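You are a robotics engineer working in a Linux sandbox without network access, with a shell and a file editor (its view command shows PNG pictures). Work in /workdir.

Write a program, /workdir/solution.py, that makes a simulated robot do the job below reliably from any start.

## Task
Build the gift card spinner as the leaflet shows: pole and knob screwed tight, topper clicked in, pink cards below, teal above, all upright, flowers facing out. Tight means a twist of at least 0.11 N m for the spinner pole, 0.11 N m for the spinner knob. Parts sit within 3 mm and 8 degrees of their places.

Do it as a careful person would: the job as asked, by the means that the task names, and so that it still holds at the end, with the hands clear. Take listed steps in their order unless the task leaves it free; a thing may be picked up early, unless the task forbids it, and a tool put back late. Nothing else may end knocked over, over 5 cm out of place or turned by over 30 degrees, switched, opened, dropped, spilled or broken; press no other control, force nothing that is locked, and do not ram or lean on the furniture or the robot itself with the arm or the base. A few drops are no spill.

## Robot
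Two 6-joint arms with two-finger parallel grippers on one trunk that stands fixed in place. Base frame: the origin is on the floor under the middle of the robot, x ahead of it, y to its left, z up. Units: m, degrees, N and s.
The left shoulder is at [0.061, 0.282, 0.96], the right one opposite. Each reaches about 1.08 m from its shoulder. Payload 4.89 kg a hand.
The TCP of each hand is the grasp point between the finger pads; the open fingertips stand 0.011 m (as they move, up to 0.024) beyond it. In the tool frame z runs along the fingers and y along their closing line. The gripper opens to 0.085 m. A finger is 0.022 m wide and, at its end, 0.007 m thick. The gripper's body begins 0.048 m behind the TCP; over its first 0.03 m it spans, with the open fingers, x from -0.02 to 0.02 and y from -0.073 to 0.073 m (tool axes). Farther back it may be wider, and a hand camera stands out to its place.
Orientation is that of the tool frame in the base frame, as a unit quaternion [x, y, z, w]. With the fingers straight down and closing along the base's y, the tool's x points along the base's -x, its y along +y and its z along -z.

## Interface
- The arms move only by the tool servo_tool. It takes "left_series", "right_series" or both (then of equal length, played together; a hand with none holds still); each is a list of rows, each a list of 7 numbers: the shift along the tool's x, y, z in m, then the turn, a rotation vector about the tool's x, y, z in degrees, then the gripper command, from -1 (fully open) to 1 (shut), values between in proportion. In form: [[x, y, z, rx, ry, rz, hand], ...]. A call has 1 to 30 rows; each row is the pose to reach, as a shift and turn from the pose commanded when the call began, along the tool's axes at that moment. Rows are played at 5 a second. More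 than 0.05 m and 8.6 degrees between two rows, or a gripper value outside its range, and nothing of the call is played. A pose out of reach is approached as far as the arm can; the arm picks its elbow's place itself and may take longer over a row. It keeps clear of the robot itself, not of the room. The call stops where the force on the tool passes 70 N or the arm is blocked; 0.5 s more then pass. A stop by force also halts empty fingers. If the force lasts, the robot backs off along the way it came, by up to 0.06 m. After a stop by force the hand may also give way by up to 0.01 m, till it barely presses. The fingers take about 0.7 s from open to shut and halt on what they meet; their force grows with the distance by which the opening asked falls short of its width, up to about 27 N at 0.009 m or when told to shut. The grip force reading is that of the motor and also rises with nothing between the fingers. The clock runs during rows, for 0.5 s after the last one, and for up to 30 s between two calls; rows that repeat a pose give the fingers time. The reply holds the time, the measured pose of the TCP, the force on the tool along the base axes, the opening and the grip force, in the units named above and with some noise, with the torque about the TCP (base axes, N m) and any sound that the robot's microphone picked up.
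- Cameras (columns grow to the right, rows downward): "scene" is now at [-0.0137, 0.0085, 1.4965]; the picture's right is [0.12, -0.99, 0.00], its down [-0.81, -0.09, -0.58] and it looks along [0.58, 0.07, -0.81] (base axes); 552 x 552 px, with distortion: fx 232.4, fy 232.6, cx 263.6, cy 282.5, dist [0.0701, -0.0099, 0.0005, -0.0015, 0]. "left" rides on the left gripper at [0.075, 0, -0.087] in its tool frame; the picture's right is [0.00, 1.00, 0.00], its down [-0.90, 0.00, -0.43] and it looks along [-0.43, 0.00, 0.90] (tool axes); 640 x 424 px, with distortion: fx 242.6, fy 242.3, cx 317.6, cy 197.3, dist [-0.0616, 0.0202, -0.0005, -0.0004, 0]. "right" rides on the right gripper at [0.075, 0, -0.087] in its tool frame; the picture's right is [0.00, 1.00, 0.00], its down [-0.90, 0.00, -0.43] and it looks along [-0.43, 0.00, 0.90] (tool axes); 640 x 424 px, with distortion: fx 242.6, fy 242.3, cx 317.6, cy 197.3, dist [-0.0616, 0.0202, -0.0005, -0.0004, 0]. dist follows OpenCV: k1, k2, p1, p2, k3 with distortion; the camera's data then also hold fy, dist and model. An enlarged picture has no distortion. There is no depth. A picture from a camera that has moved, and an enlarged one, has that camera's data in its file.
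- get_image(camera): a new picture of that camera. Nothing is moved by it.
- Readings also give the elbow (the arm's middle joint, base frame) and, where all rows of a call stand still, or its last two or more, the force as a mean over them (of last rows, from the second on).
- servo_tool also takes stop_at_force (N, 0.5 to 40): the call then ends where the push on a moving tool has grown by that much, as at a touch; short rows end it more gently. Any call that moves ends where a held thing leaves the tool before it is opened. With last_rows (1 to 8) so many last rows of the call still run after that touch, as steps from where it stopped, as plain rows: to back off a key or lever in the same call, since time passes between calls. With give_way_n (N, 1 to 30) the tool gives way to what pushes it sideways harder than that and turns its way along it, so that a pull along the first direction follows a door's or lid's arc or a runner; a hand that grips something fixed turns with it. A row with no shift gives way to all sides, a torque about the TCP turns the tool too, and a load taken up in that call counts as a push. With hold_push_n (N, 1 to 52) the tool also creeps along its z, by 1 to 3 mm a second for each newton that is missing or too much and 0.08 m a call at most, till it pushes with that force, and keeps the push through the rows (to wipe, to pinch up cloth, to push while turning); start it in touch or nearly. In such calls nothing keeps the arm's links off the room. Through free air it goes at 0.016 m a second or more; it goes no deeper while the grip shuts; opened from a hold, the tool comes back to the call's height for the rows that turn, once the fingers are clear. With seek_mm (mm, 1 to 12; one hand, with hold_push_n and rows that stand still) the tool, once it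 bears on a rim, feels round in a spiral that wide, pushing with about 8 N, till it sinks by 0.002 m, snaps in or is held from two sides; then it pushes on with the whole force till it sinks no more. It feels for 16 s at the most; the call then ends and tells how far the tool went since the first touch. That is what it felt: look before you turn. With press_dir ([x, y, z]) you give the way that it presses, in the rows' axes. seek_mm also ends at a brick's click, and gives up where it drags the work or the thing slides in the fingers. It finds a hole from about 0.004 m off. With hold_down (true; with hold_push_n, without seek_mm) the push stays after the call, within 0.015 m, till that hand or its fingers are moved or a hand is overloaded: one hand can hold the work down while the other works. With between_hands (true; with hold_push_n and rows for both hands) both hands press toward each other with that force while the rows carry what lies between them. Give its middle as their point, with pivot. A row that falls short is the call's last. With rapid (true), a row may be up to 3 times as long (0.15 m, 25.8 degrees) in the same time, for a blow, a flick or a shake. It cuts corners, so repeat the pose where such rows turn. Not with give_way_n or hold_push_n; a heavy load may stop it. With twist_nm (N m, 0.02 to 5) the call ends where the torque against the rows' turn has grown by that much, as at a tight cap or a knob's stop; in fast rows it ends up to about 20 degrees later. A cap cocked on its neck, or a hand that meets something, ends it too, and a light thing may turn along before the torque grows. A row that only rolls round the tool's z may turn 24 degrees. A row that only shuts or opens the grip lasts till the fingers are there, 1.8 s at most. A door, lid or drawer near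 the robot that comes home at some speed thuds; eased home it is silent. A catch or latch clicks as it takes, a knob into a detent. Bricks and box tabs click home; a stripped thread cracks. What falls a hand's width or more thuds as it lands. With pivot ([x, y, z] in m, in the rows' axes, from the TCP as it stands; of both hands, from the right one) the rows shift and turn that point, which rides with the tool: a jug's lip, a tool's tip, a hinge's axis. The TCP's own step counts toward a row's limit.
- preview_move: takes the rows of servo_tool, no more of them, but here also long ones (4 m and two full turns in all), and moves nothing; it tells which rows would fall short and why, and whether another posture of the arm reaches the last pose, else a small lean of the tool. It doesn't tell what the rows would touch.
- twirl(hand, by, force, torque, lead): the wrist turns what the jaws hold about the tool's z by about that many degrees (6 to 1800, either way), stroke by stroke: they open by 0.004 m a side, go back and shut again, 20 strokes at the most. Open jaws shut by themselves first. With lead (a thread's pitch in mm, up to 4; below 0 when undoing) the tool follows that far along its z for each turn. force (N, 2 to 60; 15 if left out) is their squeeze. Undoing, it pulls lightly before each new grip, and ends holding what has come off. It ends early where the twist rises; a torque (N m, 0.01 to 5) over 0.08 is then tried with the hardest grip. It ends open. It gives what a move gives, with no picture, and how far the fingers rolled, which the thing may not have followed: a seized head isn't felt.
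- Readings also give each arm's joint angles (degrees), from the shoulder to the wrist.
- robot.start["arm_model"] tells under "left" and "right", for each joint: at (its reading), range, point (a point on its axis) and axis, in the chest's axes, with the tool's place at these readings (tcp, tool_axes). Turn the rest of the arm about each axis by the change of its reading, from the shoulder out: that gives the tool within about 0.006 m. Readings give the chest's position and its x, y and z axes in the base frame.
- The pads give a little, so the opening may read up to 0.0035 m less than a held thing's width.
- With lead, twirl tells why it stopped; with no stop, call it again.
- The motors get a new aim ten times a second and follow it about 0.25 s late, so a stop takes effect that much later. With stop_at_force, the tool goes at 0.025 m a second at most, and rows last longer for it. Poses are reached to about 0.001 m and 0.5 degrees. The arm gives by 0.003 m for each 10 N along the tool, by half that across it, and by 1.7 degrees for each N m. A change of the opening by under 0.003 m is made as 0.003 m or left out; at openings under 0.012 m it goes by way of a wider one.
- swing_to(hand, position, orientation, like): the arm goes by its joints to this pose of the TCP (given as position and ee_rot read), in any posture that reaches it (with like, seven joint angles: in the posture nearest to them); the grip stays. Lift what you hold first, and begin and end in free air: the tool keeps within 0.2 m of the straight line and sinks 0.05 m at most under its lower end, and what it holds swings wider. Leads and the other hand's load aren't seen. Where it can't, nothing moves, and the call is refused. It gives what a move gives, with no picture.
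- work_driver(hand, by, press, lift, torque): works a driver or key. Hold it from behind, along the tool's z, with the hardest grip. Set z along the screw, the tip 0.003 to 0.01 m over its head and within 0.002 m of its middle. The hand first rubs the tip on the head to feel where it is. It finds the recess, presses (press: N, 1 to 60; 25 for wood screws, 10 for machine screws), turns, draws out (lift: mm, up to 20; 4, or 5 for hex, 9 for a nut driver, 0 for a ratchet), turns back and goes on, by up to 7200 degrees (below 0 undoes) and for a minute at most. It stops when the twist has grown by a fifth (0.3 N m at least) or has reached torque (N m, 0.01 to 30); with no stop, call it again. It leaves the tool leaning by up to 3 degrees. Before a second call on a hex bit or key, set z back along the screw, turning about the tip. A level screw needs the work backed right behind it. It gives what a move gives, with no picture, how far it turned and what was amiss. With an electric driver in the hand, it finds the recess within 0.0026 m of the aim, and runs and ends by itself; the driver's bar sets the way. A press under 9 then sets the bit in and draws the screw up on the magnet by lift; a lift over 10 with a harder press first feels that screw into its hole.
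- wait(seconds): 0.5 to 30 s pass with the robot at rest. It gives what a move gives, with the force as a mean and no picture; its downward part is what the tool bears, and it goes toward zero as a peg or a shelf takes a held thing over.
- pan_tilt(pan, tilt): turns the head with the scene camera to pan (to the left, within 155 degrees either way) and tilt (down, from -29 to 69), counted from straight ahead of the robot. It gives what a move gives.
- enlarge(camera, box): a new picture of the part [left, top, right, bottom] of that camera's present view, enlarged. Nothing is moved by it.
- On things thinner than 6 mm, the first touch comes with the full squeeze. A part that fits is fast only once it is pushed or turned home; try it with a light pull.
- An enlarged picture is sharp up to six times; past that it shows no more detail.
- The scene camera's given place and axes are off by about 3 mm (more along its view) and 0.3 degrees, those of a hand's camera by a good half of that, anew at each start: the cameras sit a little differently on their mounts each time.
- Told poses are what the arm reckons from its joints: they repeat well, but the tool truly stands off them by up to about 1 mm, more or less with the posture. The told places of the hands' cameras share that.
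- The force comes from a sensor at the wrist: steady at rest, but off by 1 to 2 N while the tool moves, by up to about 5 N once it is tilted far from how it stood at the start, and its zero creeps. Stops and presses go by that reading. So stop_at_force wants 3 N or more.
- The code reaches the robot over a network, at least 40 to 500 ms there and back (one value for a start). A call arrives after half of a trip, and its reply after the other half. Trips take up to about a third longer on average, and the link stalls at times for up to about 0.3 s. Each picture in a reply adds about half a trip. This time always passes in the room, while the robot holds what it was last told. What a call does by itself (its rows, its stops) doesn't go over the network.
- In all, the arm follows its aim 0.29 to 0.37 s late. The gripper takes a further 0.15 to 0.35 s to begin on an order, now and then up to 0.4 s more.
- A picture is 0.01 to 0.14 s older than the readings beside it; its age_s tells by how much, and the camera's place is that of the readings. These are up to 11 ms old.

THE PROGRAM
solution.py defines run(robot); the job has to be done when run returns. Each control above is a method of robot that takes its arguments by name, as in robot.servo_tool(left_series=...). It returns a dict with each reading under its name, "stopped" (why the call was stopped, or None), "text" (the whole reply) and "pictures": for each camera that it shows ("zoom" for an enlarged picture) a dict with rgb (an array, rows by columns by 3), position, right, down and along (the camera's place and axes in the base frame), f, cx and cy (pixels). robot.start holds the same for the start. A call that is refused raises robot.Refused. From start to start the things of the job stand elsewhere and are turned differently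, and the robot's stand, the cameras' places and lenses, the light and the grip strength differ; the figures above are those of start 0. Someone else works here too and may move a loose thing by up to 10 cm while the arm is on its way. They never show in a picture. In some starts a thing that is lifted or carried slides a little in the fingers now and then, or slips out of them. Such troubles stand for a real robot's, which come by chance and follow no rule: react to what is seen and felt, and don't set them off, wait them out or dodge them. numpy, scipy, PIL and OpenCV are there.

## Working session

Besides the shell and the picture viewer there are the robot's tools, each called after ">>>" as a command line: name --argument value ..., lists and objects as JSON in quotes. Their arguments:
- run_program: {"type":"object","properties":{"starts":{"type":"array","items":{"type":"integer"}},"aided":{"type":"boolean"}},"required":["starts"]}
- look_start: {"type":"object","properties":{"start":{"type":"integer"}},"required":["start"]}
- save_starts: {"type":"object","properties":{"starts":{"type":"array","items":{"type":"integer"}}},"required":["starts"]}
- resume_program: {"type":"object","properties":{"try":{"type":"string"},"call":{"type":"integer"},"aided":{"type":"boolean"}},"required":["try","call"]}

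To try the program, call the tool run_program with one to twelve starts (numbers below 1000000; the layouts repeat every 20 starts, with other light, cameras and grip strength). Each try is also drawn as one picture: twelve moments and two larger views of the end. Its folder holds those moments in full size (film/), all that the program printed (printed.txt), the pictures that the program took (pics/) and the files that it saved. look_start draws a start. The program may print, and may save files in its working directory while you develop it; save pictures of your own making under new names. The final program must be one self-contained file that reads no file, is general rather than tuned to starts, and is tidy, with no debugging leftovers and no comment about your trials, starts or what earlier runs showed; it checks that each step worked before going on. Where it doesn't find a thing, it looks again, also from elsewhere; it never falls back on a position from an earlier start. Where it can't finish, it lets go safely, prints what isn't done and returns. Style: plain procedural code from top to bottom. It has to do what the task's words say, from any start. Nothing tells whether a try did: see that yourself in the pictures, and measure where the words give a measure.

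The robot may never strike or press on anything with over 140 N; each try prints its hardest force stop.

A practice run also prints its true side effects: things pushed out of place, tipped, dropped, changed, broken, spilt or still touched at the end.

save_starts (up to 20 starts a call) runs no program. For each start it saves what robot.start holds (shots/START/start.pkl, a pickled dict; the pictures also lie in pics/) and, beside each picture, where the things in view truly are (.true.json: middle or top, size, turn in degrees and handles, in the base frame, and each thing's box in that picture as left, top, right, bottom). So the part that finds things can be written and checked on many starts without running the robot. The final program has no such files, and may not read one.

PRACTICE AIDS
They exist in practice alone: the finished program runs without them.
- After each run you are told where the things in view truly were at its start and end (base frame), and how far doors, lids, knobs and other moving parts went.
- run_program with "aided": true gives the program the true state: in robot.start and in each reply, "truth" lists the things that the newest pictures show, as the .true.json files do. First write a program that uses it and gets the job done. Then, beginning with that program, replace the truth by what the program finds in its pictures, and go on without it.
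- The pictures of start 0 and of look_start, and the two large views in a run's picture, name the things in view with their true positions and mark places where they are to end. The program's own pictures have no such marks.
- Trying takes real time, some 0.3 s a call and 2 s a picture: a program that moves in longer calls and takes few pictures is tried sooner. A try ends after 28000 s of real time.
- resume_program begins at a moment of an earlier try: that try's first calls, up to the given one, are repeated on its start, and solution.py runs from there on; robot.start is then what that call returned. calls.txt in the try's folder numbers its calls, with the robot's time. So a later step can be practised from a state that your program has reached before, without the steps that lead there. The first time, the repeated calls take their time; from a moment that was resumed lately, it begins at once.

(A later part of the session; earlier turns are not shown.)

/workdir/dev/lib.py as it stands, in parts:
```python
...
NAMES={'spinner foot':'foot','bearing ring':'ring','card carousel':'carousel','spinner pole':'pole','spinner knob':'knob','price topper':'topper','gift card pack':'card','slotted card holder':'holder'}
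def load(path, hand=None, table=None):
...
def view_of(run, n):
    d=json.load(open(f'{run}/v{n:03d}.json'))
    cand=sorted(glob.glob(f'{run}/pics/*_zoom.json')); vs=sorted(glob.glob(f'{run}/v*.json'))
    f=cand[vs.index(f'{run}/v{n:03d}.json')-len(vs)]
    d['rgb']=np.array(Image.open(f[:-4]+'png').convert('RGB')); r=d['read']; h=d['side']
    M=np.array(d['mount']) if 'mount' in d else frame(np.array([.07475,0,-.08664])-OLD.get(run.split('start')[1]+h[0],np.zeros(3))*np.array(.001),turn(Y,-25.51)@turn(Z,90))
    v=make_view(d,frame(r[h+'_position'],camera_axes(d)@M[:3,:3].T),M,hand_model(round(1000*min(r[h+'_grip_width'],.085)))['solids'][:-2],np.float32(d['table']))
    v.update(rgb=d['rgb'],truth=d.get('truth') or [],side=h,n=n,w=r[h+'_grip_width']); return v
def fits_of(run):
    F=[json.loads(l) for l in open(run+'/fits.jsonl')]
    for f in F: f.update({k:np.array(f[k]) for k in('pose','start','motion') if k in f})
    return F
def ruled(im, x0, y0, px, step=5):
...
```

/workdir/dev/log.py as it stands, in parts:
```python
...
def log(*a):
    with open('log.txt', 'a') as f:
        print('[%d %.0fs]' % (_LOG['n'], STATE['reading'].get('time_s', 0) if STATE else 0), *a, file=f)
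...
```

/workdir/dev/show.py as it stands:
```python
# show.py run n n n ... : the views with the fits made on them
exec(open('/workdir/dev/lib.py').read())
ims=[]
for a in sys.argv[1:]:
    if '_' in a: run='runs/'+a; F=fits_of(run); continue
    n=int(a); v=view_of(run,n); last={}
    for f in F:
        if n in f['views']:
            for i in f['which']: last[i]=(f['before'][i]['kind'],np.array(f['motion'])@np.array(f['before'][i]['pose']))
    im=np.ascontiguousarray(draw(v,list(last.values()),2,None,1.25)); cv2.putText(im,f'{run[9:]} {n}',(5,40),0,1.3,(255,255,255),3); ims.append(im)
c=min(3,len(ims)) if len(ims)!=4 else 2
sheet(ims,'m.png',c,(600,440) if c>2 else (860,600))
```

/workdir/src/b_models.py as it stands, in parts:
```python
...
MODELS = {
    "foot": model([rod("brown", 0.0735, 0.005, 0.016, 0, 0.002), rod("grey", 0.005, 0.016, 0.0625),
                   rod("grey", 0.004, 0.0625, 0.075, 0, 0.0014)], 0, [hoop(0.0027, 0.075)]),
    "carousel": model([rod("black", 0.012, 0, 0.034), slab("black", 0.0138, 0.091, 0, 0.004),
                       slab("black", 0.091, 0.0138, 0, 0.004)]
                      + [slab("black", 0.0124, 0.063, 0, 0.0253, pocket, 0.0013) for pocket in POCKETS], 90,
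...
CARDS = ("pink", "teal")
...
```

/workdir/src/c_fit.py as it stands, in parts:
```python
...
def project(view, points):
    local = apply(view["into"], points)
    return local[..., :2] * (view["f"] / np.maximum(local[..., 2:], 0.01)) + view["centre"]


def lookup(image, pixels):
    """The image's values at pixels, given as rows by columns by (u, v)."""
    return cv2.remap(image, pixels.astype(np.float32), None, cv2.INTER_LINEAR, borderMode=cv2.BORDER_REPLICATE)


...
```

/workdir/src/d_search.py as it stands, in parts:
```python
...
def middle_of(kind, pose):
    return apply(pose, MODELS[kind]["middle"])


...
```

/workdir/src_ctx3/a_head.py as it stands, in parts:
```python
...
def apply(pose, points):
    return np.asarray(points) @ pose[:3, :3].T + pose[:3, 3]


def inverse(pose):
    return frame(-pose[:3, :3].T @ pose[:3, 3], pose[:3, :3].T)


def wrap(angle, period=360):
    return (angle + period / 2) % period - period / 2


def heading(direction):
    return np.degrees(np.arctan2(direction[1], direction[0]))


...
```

View /workdir/m.png

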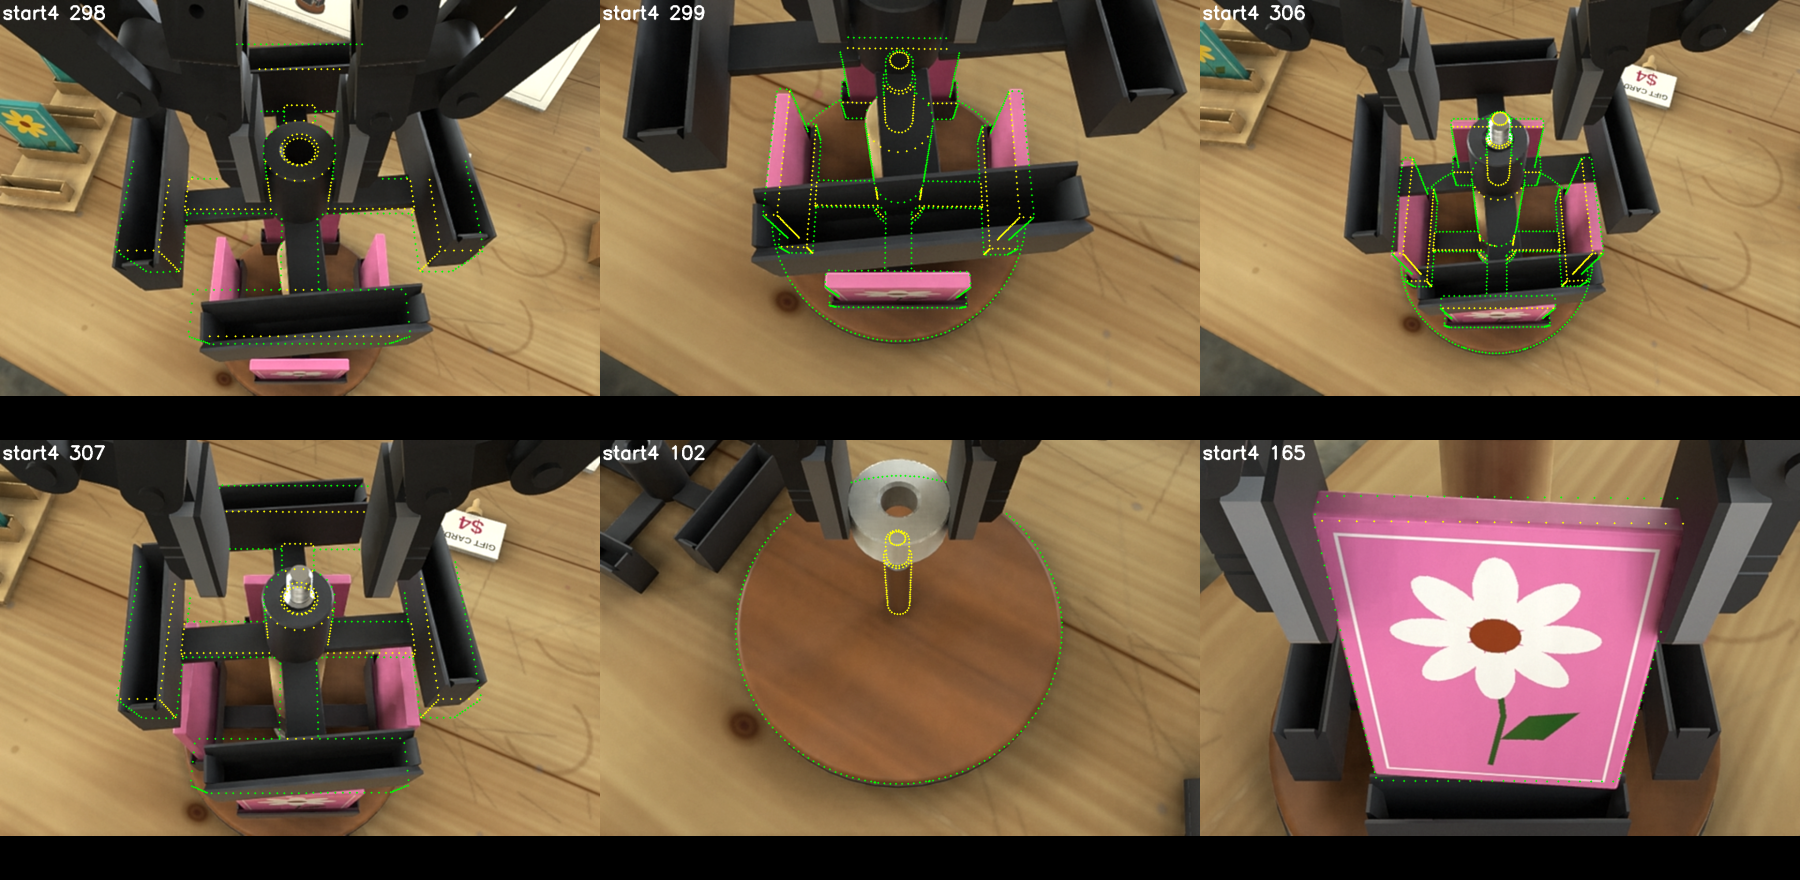

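```bash
cd /workdir && cat > dev/t17.py <<'EOF'
# true in-hand offsets against the nominal hold
exec(open('/workdir/dev/lib.py').read())
for run in sys.argv[1:]:
    run='runs/'+run; seen=set()
    for f in fits_of(run):
        b=f['before'][f['first']]; n=f['views'][0]
        if b['state']!='held' or n in seen: continue
        seen.add(n); d=json.load(open(f'{run}/v{n:03d}.json')); k=b['kind']; P=np.array(b['pose'])
        tr=[x for x in d['truth'] or [] if NAMES.get(x['name'])==('card' if k in CARDS else k)]
        if not tr: print(run,n,k,'no truth'); continue
        mid=middle_of(k,P); t=min(tr,key=lambda x:np.linalg.norm(x['centre']-mid))
        R=Rotation.from_quat(d['read'][d['side']+'_ee_rot']).as_matrix()
        e=np.array(t['centre'])-mid; e[2]+={'foot':.003}.get(k,0)
        dy=wrap(t['yaw']-heading(P[:3,0])-90*(k in CARDS or k=='topper'),MODELS[k]['period']) if MODELS[k]['period'] else 0
        tilt=np.degrees(np.arccos(min(1,P[2,2])))
        if np.linalg.norm(e)>.002 or abs(dy)>2 or abs(t['tilt']-tilt)>1.6:
            print(run[9:],n,k,'off',np.round(1000*R.T@e,1),'dyaw %.0f'%dy,'tilt',t['tilt'],'vs %.0f'%tilt,'w',d['read'][d['side']+'_grip_width'])
EOF
python dev/t17.py $(cd runs; ls -d 014_*); python - <<'EOF'
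import json
d=json.load(open('/workdir/runs/014_start4/v165.json')); print([x for x in d['truth'] if 'card pack' in x['name']][0])
EOF
```

```text
start0 124 pink off [ 2.   0.3 -0.5] dyaw 0 tilt 0 vs 0 w 0.056
start0 376 teal off [-6.9 -0.8  8.1] dyaw 1 tilt 0 vs 0 w 0.056
start0 379 teal off [-1.9 -1.3  3. ] dyaw 0 tilt 2 vs 0 w 0.056
start1 129 foot off [1.1 0.1 3.7] dyaw 0 tilt 4 vs 0 w 0.0095
start3 220 pink off [ 2.1 -0.2 -0.3] dyaw 1 tilt 1 vs 0 w 0.0559
start3 247 pink off [ 1.9  0.8 -0.5] dyaw 0 tilt 0 vs 0 w 0.0559
start4 165 pink off [ 0.1 -0.6 -0.1] dyaw -4 tilt 0 vs 0 w 0.0564
start4 228 pink off [-0.2  0.3  8.5] dyaw -0 tilt 0 vs 0 w 0.056
start4 253 pink off [ 0.4 -0.4  0.3] dyaw -4 tilt 0 vs 0 w 0.0564
start4 278 pink off [ 2.3  0.5 -4. ] dyaw -0 tilt 1 vs 0 w 0.056
start4 298 carousel off [-1.1  0.5  2.1] dyaw 5 tilt 0 vs 0 w 0.0239
start8 275 teal off [ 0.7  1.1 -0.4] dyaw 2 tilt 1 vs 0 w 0.056
start8 317 teal off [1.4 0.1 0.1] dyaw 3 tilt 0 vs 0 w 0.056
start9 370 topper off [-0.4  0.4  2.3] dyaw 0 tilt 0 vs 0 w 0.056
{'name': 'gift card pack', 'centre': [0.699, 0.229, 0.786], 'size': [0.056, 0.006, 0.076], 'yaw': -72.0, 'tilt': 0, 'foot_top_z': [0.748, 0.824]}
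```

```bash
cd /workdir && grep "grip 0\|fit held" runs/014_start4/log.txt | cut -c1-170 | sed -n '8,40p'; sed -n '/^\[99 /,/^\[135 /p' runs/014_start1/log.txt | cut -c1-200
```

```text
[120 290s]   grip 0.0239 44.6 F [0.5, -0.4, -0.7]
[123 297s]   fit held carousel v123 (0.7003 -0.0579 0.8269 x-59.9 t0.3/69) d [-0.4 -0.0 -0.0] 0.4deg mark 0.50 true[-0.3 0.8 0.1] t0
[123 297s]   fit held carousel v123 (0.7004 -0.0580 0.8265 x-59.9 t0.3/66) d [-0.2 -0.0 0.4] 0.0deg mark 0.52! true[-0.4 0.9 0.5] t0
[141 339s]   grip 0.0249 44.9 F [-0.4, -0.5, 0.7]
[144 345s]   fit held pole v144 (0.6997 -0.0589 0.8261 x29.7 t0.4/120) d [0.2 -0.8 -0.0] 0.3deg mark 0.53 true[-0.5 0.6 0.4] t0
[144 345s]   fit held pole v144 (0.7001 -0.0587 0.8249 x29.7 t0.4/106) d [-0.4 0.0 1.2] 0.1deg mark 0.57! true[-1.0 0.3 1.6] t0
[161 489s]   grip 0.0564 45.3 F [-0.6, 0.2, 0.7]
[165 498s]   fit held pink v165 (0.7241 -0.1026 0.8070 x-61.1 t0.6/0) d [-0.5 -0.0 -0.0] 0.6deg mark 0.49 true[0.5 -0.4 0.0] t0
[165 498s]   fit held pink v165 (0.7241 -0.1026 0.8055 x-61.1 t0.6/16) d [0.3 0.0 1.4] 0.2deg mark 0.59 true[0.5 -0.5 1.5] t0
[185 557s]   grip 0.0560 44.7 F [0.3, -1.7, -0.2]
[225 649s]   grip 0.0560 44.6 F [0.4, -1.1, -1.1]
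[228 656s]   fit held pink v228 (0.7438 -0.0340 0.8054 x28.2 t0.3/-46) d [0.1 0.7 -0.0] 0.2deg mark 0.33 true[-1.0 -0.9 -8.4] t0
[228 656s]   fit held pink v228 (0.7437 -0.0341 0.7955 x28.2 t0.3/-45) d [-1.6 0.0 9.8] 0.0deg mark 0.78 true[-0.9 -0.8 1.5] t0
[231 659s]   fit held pink v231 (0.7452 -0.0318 0.8063 x27.7 t0.4/-50) d [-0.0 0.1 -0.0] 0.1deg mark 0.77 true[-0.4 -0.0 1.7] t0
[231 659s]   fit held pink v231 (0.7452 -0.0317 0.8063 x27.7 t0.4/-52) d [-0.0 -0.0 0.0] 0.0deg mark 0.77! true[-0.4 -0.0 1.7] t0
[249 697s]   grip 0.0564 44.8 F [-0.2, 0.2, 1.4]
[253 708s]   fit held pink v253 (0.6740 -0.0120 0.8055 x117.8 t0.7/37) d [-0.5 -0.7 -0.0] 0.6deg mark 0.46 true[-0.4 0.7 -0.5] t0
[253 708s]   fit held pink v253 (0.6739 -0.0119 0.8021 x117.8 t0.8/-2) d [0.8 -0.0 3.3] 0.5deg mark 0.48! true[-0.5 0.9 2.9] t0
[271 746s]   grip 0.0560 44.3 F [0.6, -1.1, -1.0]
[275 756s]   fit held pink v275 (0.6540 -0.0817 0.8068 x-153.5 t0.1/-179) d [-0.1 -0.4 -0.0] 0.3deg mark 0.48 true[1.1 0.8 0.2] t0
[275 756s]   fit held pink v275 (0.6565 -0.0805 0.8036 x-153.5 t1.0/29) d [-2.2 -0.0 3.7] 1.1deg mark 0.62 true[-2.0 -0.8 3.4] t0
[278 759s]   fit held pink v278 (0.6530 -0.0784 0.8055 x-155.1 t0.4/95) d [-0.0 -0.2 -0.0] 0.5deg mark 0.64 true[-2.9 -0.9 3.5] t1
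[278 759s]   fit held pink v278 (0.6529 -0.0784 0.8057 x-155.1 t0.4/103) d [0.0 0.0 -0.1] 0.1deg mark 0.65! true[-2.8 -0.9 3.3] t1
[295 796s]   grip 0.0239 44.5 F [-0.4, 0.1, 0.0]
[298 803s]   fit held carousel v298 (0.6983 -0.0582 0.9421 x24.7 t0.4/67) d [1.3 -0.7 -0.0] 0.2deg mark 0.29! true[1.6 2.1 -2.1] t0
[298 803s]   fit held carousel v298 (0.7035 -0.0550 0.9358 x24.7 t1.9/-158) d [-4.8 -0.0 6.3] 2.1deg mark 0.31! true[-3.0 -0.8 4.2] t0
[99 222s]    reply servo_tool ['stopped in row 10 (left hand): TOUCH'] 
[99 222s]   play {'stop_at_force': 4} off [0.4 0.3 11.8] F [-1.0, -0.5, -9.9] M [0.07, -0.15, 0.01]
[99 222s] TROUBLE <run_path>.Trouble: the foot meets something over the table
[125 275s]   fit loose carousel v107 (0.6844 0.3222 0.7400 x71.4 t0.0/0) d [0.2 -0.6 0.0] 0.1deg mark 0.63! true[-0.4 -0.2 0.0] t0
[125 275s]   fit loose pink v125 (0.8088 -0.2143 0.7480 x-146.3 t0.0/0) d [-0.2 0.3 0.0] 0.1deg mark 0.72! true[0.2 -0.7 0.0] t0
[125 275s]   fit loose pink v125 (0.7707 -0.2396 0.7480 x-146.6 t0.0/0) d [0.1 -0.2 0.0] 0.2deg mark 0.75! true[0.3 -1.4 0.0] t0
[125 275s]   fit loose pink v107 (0.7108 0.4966 0.7480 x-163.5 t0.0/0) d [0.8 0.0 0.0] 0.8deg mark 0.71! true[-0.8 0.4 0.0] t0
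[125 275s]   fit loose teal v120 (0.7323 -0.2654 0.7480 x-146.7 t0.0/0) d [0.2 -0.3 0.0] 0.3deg mark 0.80! true[-0.3 -0.6 0.0] t0
[125 275s]   fit loose teal v107 (0.6670 0.4834 0.7480 x-163.4 t0.0/0) d [0.8 -0.1 0.0] 1.4deg mark 0.93! true[-1.0 0.6 0.0] t0
[125 275s]   fit loose teal v110 (0.7541 0.5097 0.7480 x-162.7 t0.0/0) d [0.6 -0.0 0.0] 0.4deg mark 0.65! true[-0.1 0.3 0.0] t0
[125 275s]   fit loose teal v125 (0.8471 -0.1892 0.7480 x-146.3 t0.0/0) d [-0.0 0.1 0.0] 0.1deg mark 0.66! true[-0.1 -0.8 0.0] t0
[125 275s]   fit loose topper v116 (0.5672 -0.0552 0.7485 x159.5 t96.0/-21) d [0.1 0.2 0.0] 0.2deg mark 0.75! true[0.7 -1.0 0.4] t96
[125 275s]   fit loose ring v105 (0.5508 0.2101 0.7400 x0.0 t0.0/0) d [-1.0 -0.0 0.0] 0.0deg mark 0.62! true[0.2 -0.1 0.0] t0
[125 275s]   fit loose pole v125 (0.6840 -0.1462 0.7400 x-30.0 t0.0/0) d [0.0 0.8 0.0] 0.0deg mark 0.49! true[-0.0 -0.8 -0.5] t0
[125 275s]   fit loose block v125 (0.8290 -0.1037 0.7400 x0.3 t0.0/0) d [-0.3 0.1 0.0] 0.2deg mark 0.56! true[1.0 -1.3 0.0] t0
[125 275s]   fit loose knob v112 (0.6484 0.1860 0.7540 x48.7 t90.0/49) d [0.3 0.9 0.0] 0.5deg mark 0.64! true[-0.3 -0.5 0.0] t90
[125 275s]   fit loose carousel v112 (0.5908 0.1032 0.7400 x28.5 t0.0/0) d [-0.2 0.8 0.0] 0.0deg mark 0.65! true[0.2 -0.2 0.0] t0
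[125 275s]   search pink [103, 105, 107, 110, 112, 116, 118, 120, 123, 125] [([0.623, 0.493, 0.786], 0.36, '23'), ([0.602, 0.494, 0.743], 0.35, '53'), ([1.047, -0.742, 0.786], 0.27, '571'), ([0.978, 0
[125 275s] CARRY foot held left (0.7281 0.0161 0.8297 y-30.0 p10.1) -> table (0.7279 0.0158 0.8000 y-29.9 p10.1) cost 0.8
[129 291s]   fit held foot v129 (0.7297 0.0161 0.7688 x0.0 t0.8/-104) d [-0.3 0.4 -0.0] 0.6deg mark 0.23! true[-0.6 0.5 -6.8] t4
[129 291s]   fit held foot v129 (0.7319 0.0143 0.7649 x0.0 t4.4/151) d [-2.4 0.0 4.4] 4.6deg mark 0.64 true[-0.2 0.3 -2.8] t4
[131 293s]   fit held foot v131 (0.7296 0.0155 0.7706 x-0.0 t0.3/-140) d [-0.0 -0.2 0.0] 0.0deg mark 0.64 true[-0.4 -0.3 -2.6] t0
[131 293s]   fit held foot v131 (0.7296 0.0155 0.7704 x-0.0 t0.3/-132) d [0.0 0.0 0.2] 0.0deg mark 0.65! true[-0.5 -0.3 -2.4] t0
[133 298s]    reply servo_tool ['stopped in row 13 (left hand): TOUCH'] 
[133 298s]   play {'stop_at_force': 4} off [0.5 -0.4 4.3] F [-1.2, -0.9, -8.3] M [0.15, -0.15, 0.03]
[135 302s] CARRY ring loose left (0.5517 0.2101 0.7670 y-60.0 p0.0) -> SPINNER (0.7297 0.0152 0.7830 y-30.0 p0.0) cost 4.4
```

```bash
cd /workdir && cat dev/t15.py | head -40; sed -n '/^\[15[3-9] /p;/^\[16[01] /p;/^\[26[4-9] /p;/^\[27[0-1] /p' runs/014_start4/log.txt | cut -c1-200; python dev/show.py 014_start4 275 278 159 253
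```

```text
exec(open('/workdir/dev/lib.py').read())
def closeups(kind, runs, most=14):
    out=[]
    for run in runs:
        seen=set(); k=0
        for f in fits_of(run):
            t=f['before'][f['first']]
            if t['kind']!=kind or t['state']!='loose' or f['views'][0] in seen or f['mark']<.3 or len(f['freedoms'])<2 or k>3: continue
            seen.add(f['views'][0]); v=view_of(run,f['views'][0]); p=f['motion']@np.array(t['pose']); k+=1
            q,m=fit(MODELS[kind],p,[v],level_freedoms(kind,p,.004,3)+[shift(Z,.002)],rounds=4); out.append((v,q,m))
    return out
def rect(C,z,half,px,fold=360):
    t=np.arange(-half,half,1/px)/1000; P=np.stack(np.broadcast_arrays(t[None],t[:,None],z/1000),-1); A=[]
    for v,q,m in C:
        yaw=heading(apply(inverse(q),v['pose'][:3,3])); yaw=yaw if fold==0 else round(yaw/fold)*fold
        im=lookup(v['rgb'].astype(np.float32),project(v,apply(q@frame(axes=turn(Z,yaw)),P))); A.append(im/im.mean())
    return np.mean(A,0)
if __name__=='__main__':
    R=sorted(glob.glob('runs/012_*')); C=closeups('ring',R); K=closeups('carousel',R); print(len(C),len(K))
    a=ruled(rect(C,12,17,20,0)*130,-17,-17,20); b=ruled(rect(K,34,17,20,90)*130,-17,-17,20); c=ruled(rect(K,26,64,8,90)*150,-64,-64,8,10)
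    Image.fromarray(np.hstack([cv2.resize(np.vstack([a,b]),(512,1024)),c])).save('m.png')
[153 471s]   fit loose pole v153 (0.6994 -0.0574 0.8027 x30.0 t0.0/0) d [0.0 0.0 -0.3] 0.0deg mark 0.56 true[-0.4 0.4 0.8] t0
[153 471s]   fit loose pole v153 (0.6994 -0.0574 0.8027 x30.0 t0.0/0) d [0.0 0.0 0.0] 0.0deg mark 0.55! true[-0.4 0.4 0.8] t0
[153 471s] CARRY pink loose right (0.8472 -0.4429 0.8214 y2.6 p10.0) -> SPINNER (0.7251 -0.1038 0.8454 y119.0 p10.0) cost 2.6
[156 480s]   fit loose pink v156 (0.8490 -0.4422 0.7480 x-177.1 t0.0/0) d [0.5 0.7 0.0] 0.3deg mark 0.67 true[0.0 -0.8 0.0] t0
[156 480s]   way round False [1.    0.44  0.047]
[158 485s]   play {'stop_at_force': 5} off [0.4 0.5 -0.1] F [-0.6, -0.5, 1.1] M [0.05, -0.1, 0.03]
[159 485s]   fit loose pink v159 (0.8498 -0.4430 0.7480 x-173.3 t0.0/0) d [0.8 -0.9 0.0] 3.8deg mark 0.52 true[-0.8 0.0 0.0] t0
[160 487s]   play {'stop_at_force': 5} off [-0.4 0.4 0.1] F [-0.5, -0.3, 0.3] M [0.02, -0.09, 0.03]
[161 489s]   grip 0.0564 45.3 F [-0.6, 0.2, 0.7]
[266 737s]   fit loose pink v266 (0.7857 0.2580 0.7480 x-161.9 t0.0/0) d [0.1 0.0 0.0] 0.1deg mark 0.76 true[0.3 -0.0 0.0] t0
[266 737s]   way round False [1.    0.441 0.047]
[268 742s]   play {'stop_at_force': 5} off [0.3 -0.3 0.2] F [0.0, -0.9, -1.2] M [0.15, -0.02, 0.03]
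[269 742s]   fit loose pink v269 (0.7850 0.2586 0.7480 x-161.8 t0.0/0) d [-0.7 0.6 0.0] 0.0deg mark 0.57 true[1.0 -0.6 0.0] t0
[270 744s]   play {'stop_at_force': 5} off [0.2 0.2 0.4] F [0.6, -1.4, -1.3] M [0.23, 0.05, 0.04]
[271 746s]   grip 0.0560 44.3 F [0.6, -1.1, -1.0]
```

View /workdir/m.png

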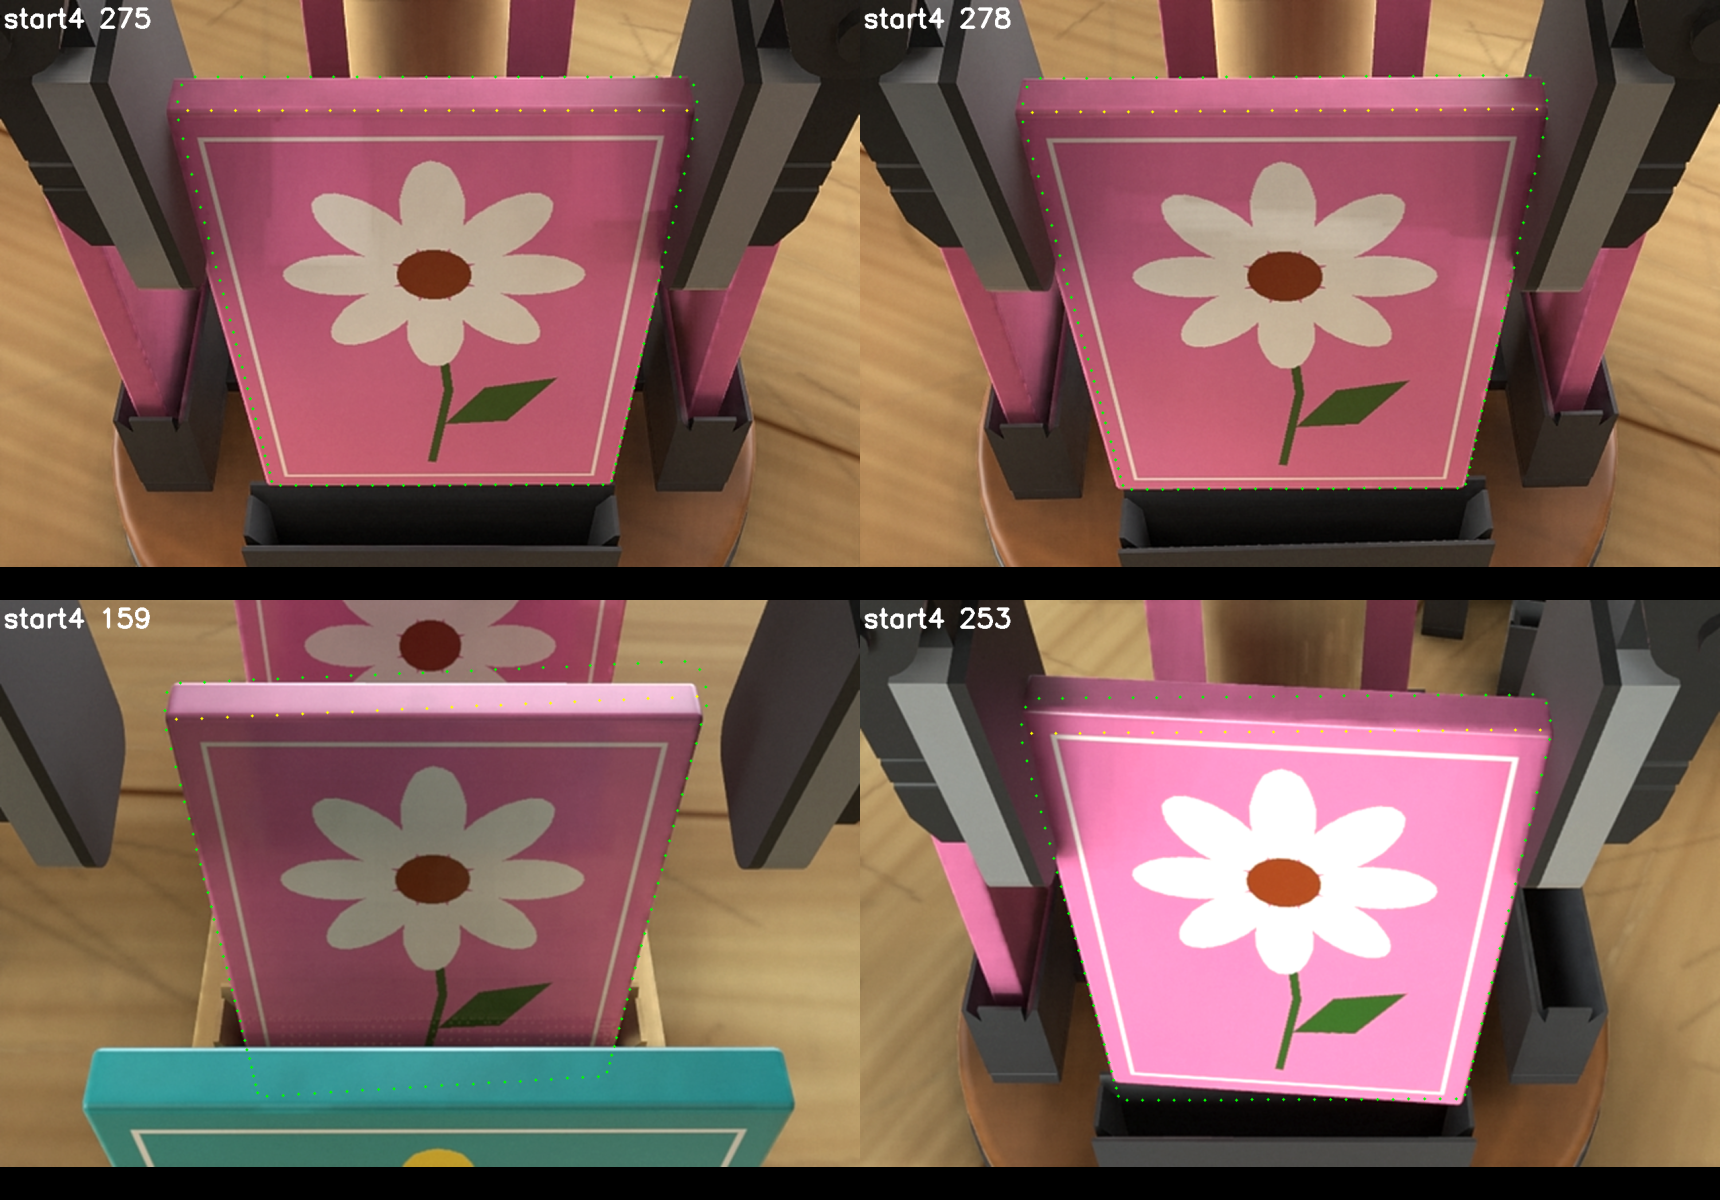

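```bash
cd /workdir && cp -r src src_ctx4 && cat > dev/t18.py <<'EOF'
exec(open('/workdir/dev/lib.py').read())
# colours of the faces and rectified front of cards in close views
A={'pink':[],'teal':[]}
for run in sorted(glob.glob('runs/014_*')):
    seen=set(); out=[]
    for f in fits_of(run):
        t=f['before'][f['first']]; n=f['views'][0]
        if t['kind'] not in CARDS or t['state']!='held' or n in seen or f['mark']<.55: continue
        seen.add(n); v=view_of(run,n); q=f['motion']@np.array(t['pose'])
        if apply(inverse(q),v['pose'][:3,3])[0]<0: continue
        ys=np.arange(-31,31,.1)/1000; zs=np.arange(80,-4,-.1)/1000
        P=np.stack(np.broadcast_arrays(.003,ys[None],zs[:,None]),-1)
        im=lookup(v['rgb'].astype(np.float32),project(v,apply(q,P))); A[t['kind']].append(im/im.mean())
    for f in fits_of(run):
        t=f['before'][f['first']]; n=f['views'][0]
        if t['kind']!='pink' or t['state']!='loose' or n in seen or f['mark']<.65 or len(f['views'])>1 or len(out)>3: continue
        seen.add(n); v=view_of(run,n); q=f['motion']@np.array(t['pose'])
        c=lookup(v['image'],project(v,apply(q,[[(0,y,.076) for y in np.linspace(-.02,.02,9)]])))[0].mean(0); L=np.log(c+.03)
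        out.append(np.round([L.mean(),L[0]-L[1],L[2]-L[1]],2).tolist())
    print(run[9:],'top light,red,blue',out)
print({k:len(a) for k,a in A.items()})
Image.fromarray(np.hstack([ruled(np.mean(a,0)*120,-31,-4,10) for a in A.values()])).save('m.png')
for k,a in A.items():
    m=np.mean(a,0); g=m[...,1] if k=='pink' else m[...,0]
    r=g[300:500].mean(0); print(k,'y',-31+.1*(10+r[10:100].argmax()),-31+.1*(520+r[520:585].argmax()))
    c=g[:,100:200].mean(1); print(k,'z',80-.1*(55+c[55:120].argmax()),80-.1*(720+c[720:790].argmax()))
EOF
python dev/t18.py
```

```text
start0 top light,red,blue [[0.33000001311302185, 0.20999999344348907, 0.5799999833106995], [0.28999999165534973, 0.1599999964237213, 0.5400000214576721], [0.009999999776482582, 0.3799999952316284, 0.6399999856948853], [0.4099999964237213, 0.07999999821186066, 0.5699999928474426]]
start1 top light,red,blue [[0.5099999904632568, 0.33000001311302185, 0.6899999976158142], [0.46000000834465027, 0.25999999046325684, 0.6399999856948853], [0.23999999463558197, 0.3799999952316284, 0.699999988079071], [0.4399999976158142, 0.3400000035762787, 0.699999988079071]]
start3 top light,red,blue [[0.4699999988079071, 0.1599999964237213, 0.5600000023841858], [0.23999999463558197, 0.36000001430511475, 0.6399999856948853], [0.5099999904632568, 0.11999999731779099, 0.550000011920929], [0.5, 0.12999999523162842, 0.5600000023841858]]
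start4 top light,red,blue [[0.5099999904632568, 0.3100000023841858, 0.6899999976158142], [0.33000001311302185, 0.3100000023841858, 0.6399999856948853], [0.3100000023841858, 0.3700000047683716, 0.5799999833106995], [0.4699999988079071, 0.36000001430511475, 0.6200000047683716]]
start5 top light,red,blue [[0.47999998927116394, 0.2800000011920929, 0.6499999761581421], [0.41999998688697815, 0.20000000298023224, 0.6100000143051147], [0.3799999952316284, 0.2800000011920929, 0.6399999856948853], [0.30000001192092896, 0.23999999463558197, 0.6200000047683716]]
start7 top light,red,blue [[0.28999999165534973, 0.23999999463558197, 0.5699999928474426], [0.14000000059604645, 0.3499999940395355, 0.6000000238418579], [0.3499999940395355, 0.23000000417232513, 0.5699999928474426], [0.17000000178813934, 0.28999999165534973, 0.6000000238418579]]
start8 top light,red,blue [[0.3799999952316284, 0.2199999988079071, 0.5799999833106995], [0.38999998569488525, 0.17000000178813934, 0.550000011920929], [0.20000000298023224, 0.3700000047683716, 0.6399999856948853], [0.2800000011920929, 0.33000001311302185, 0.6600000262260437]]
start9 top light,red,blue [[0.12999999523162842, 0.3400000035762787, 0.6100000143051147], [0.07000000029802322, 0.4000000059604645, 0.6800000071525574], [0.5299999713897705, 0.25, 0.6499999761581421], [0.5, 0.17000000178813934, 0.6000000238418579]]
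{'pink': 29, 'teal': 19}
pink y -24.4 24.400000000000006
pink z 72.4 3.3999999999999915
teal y -24.3 24.6
teal z 72.5 3.5999999999999943
```

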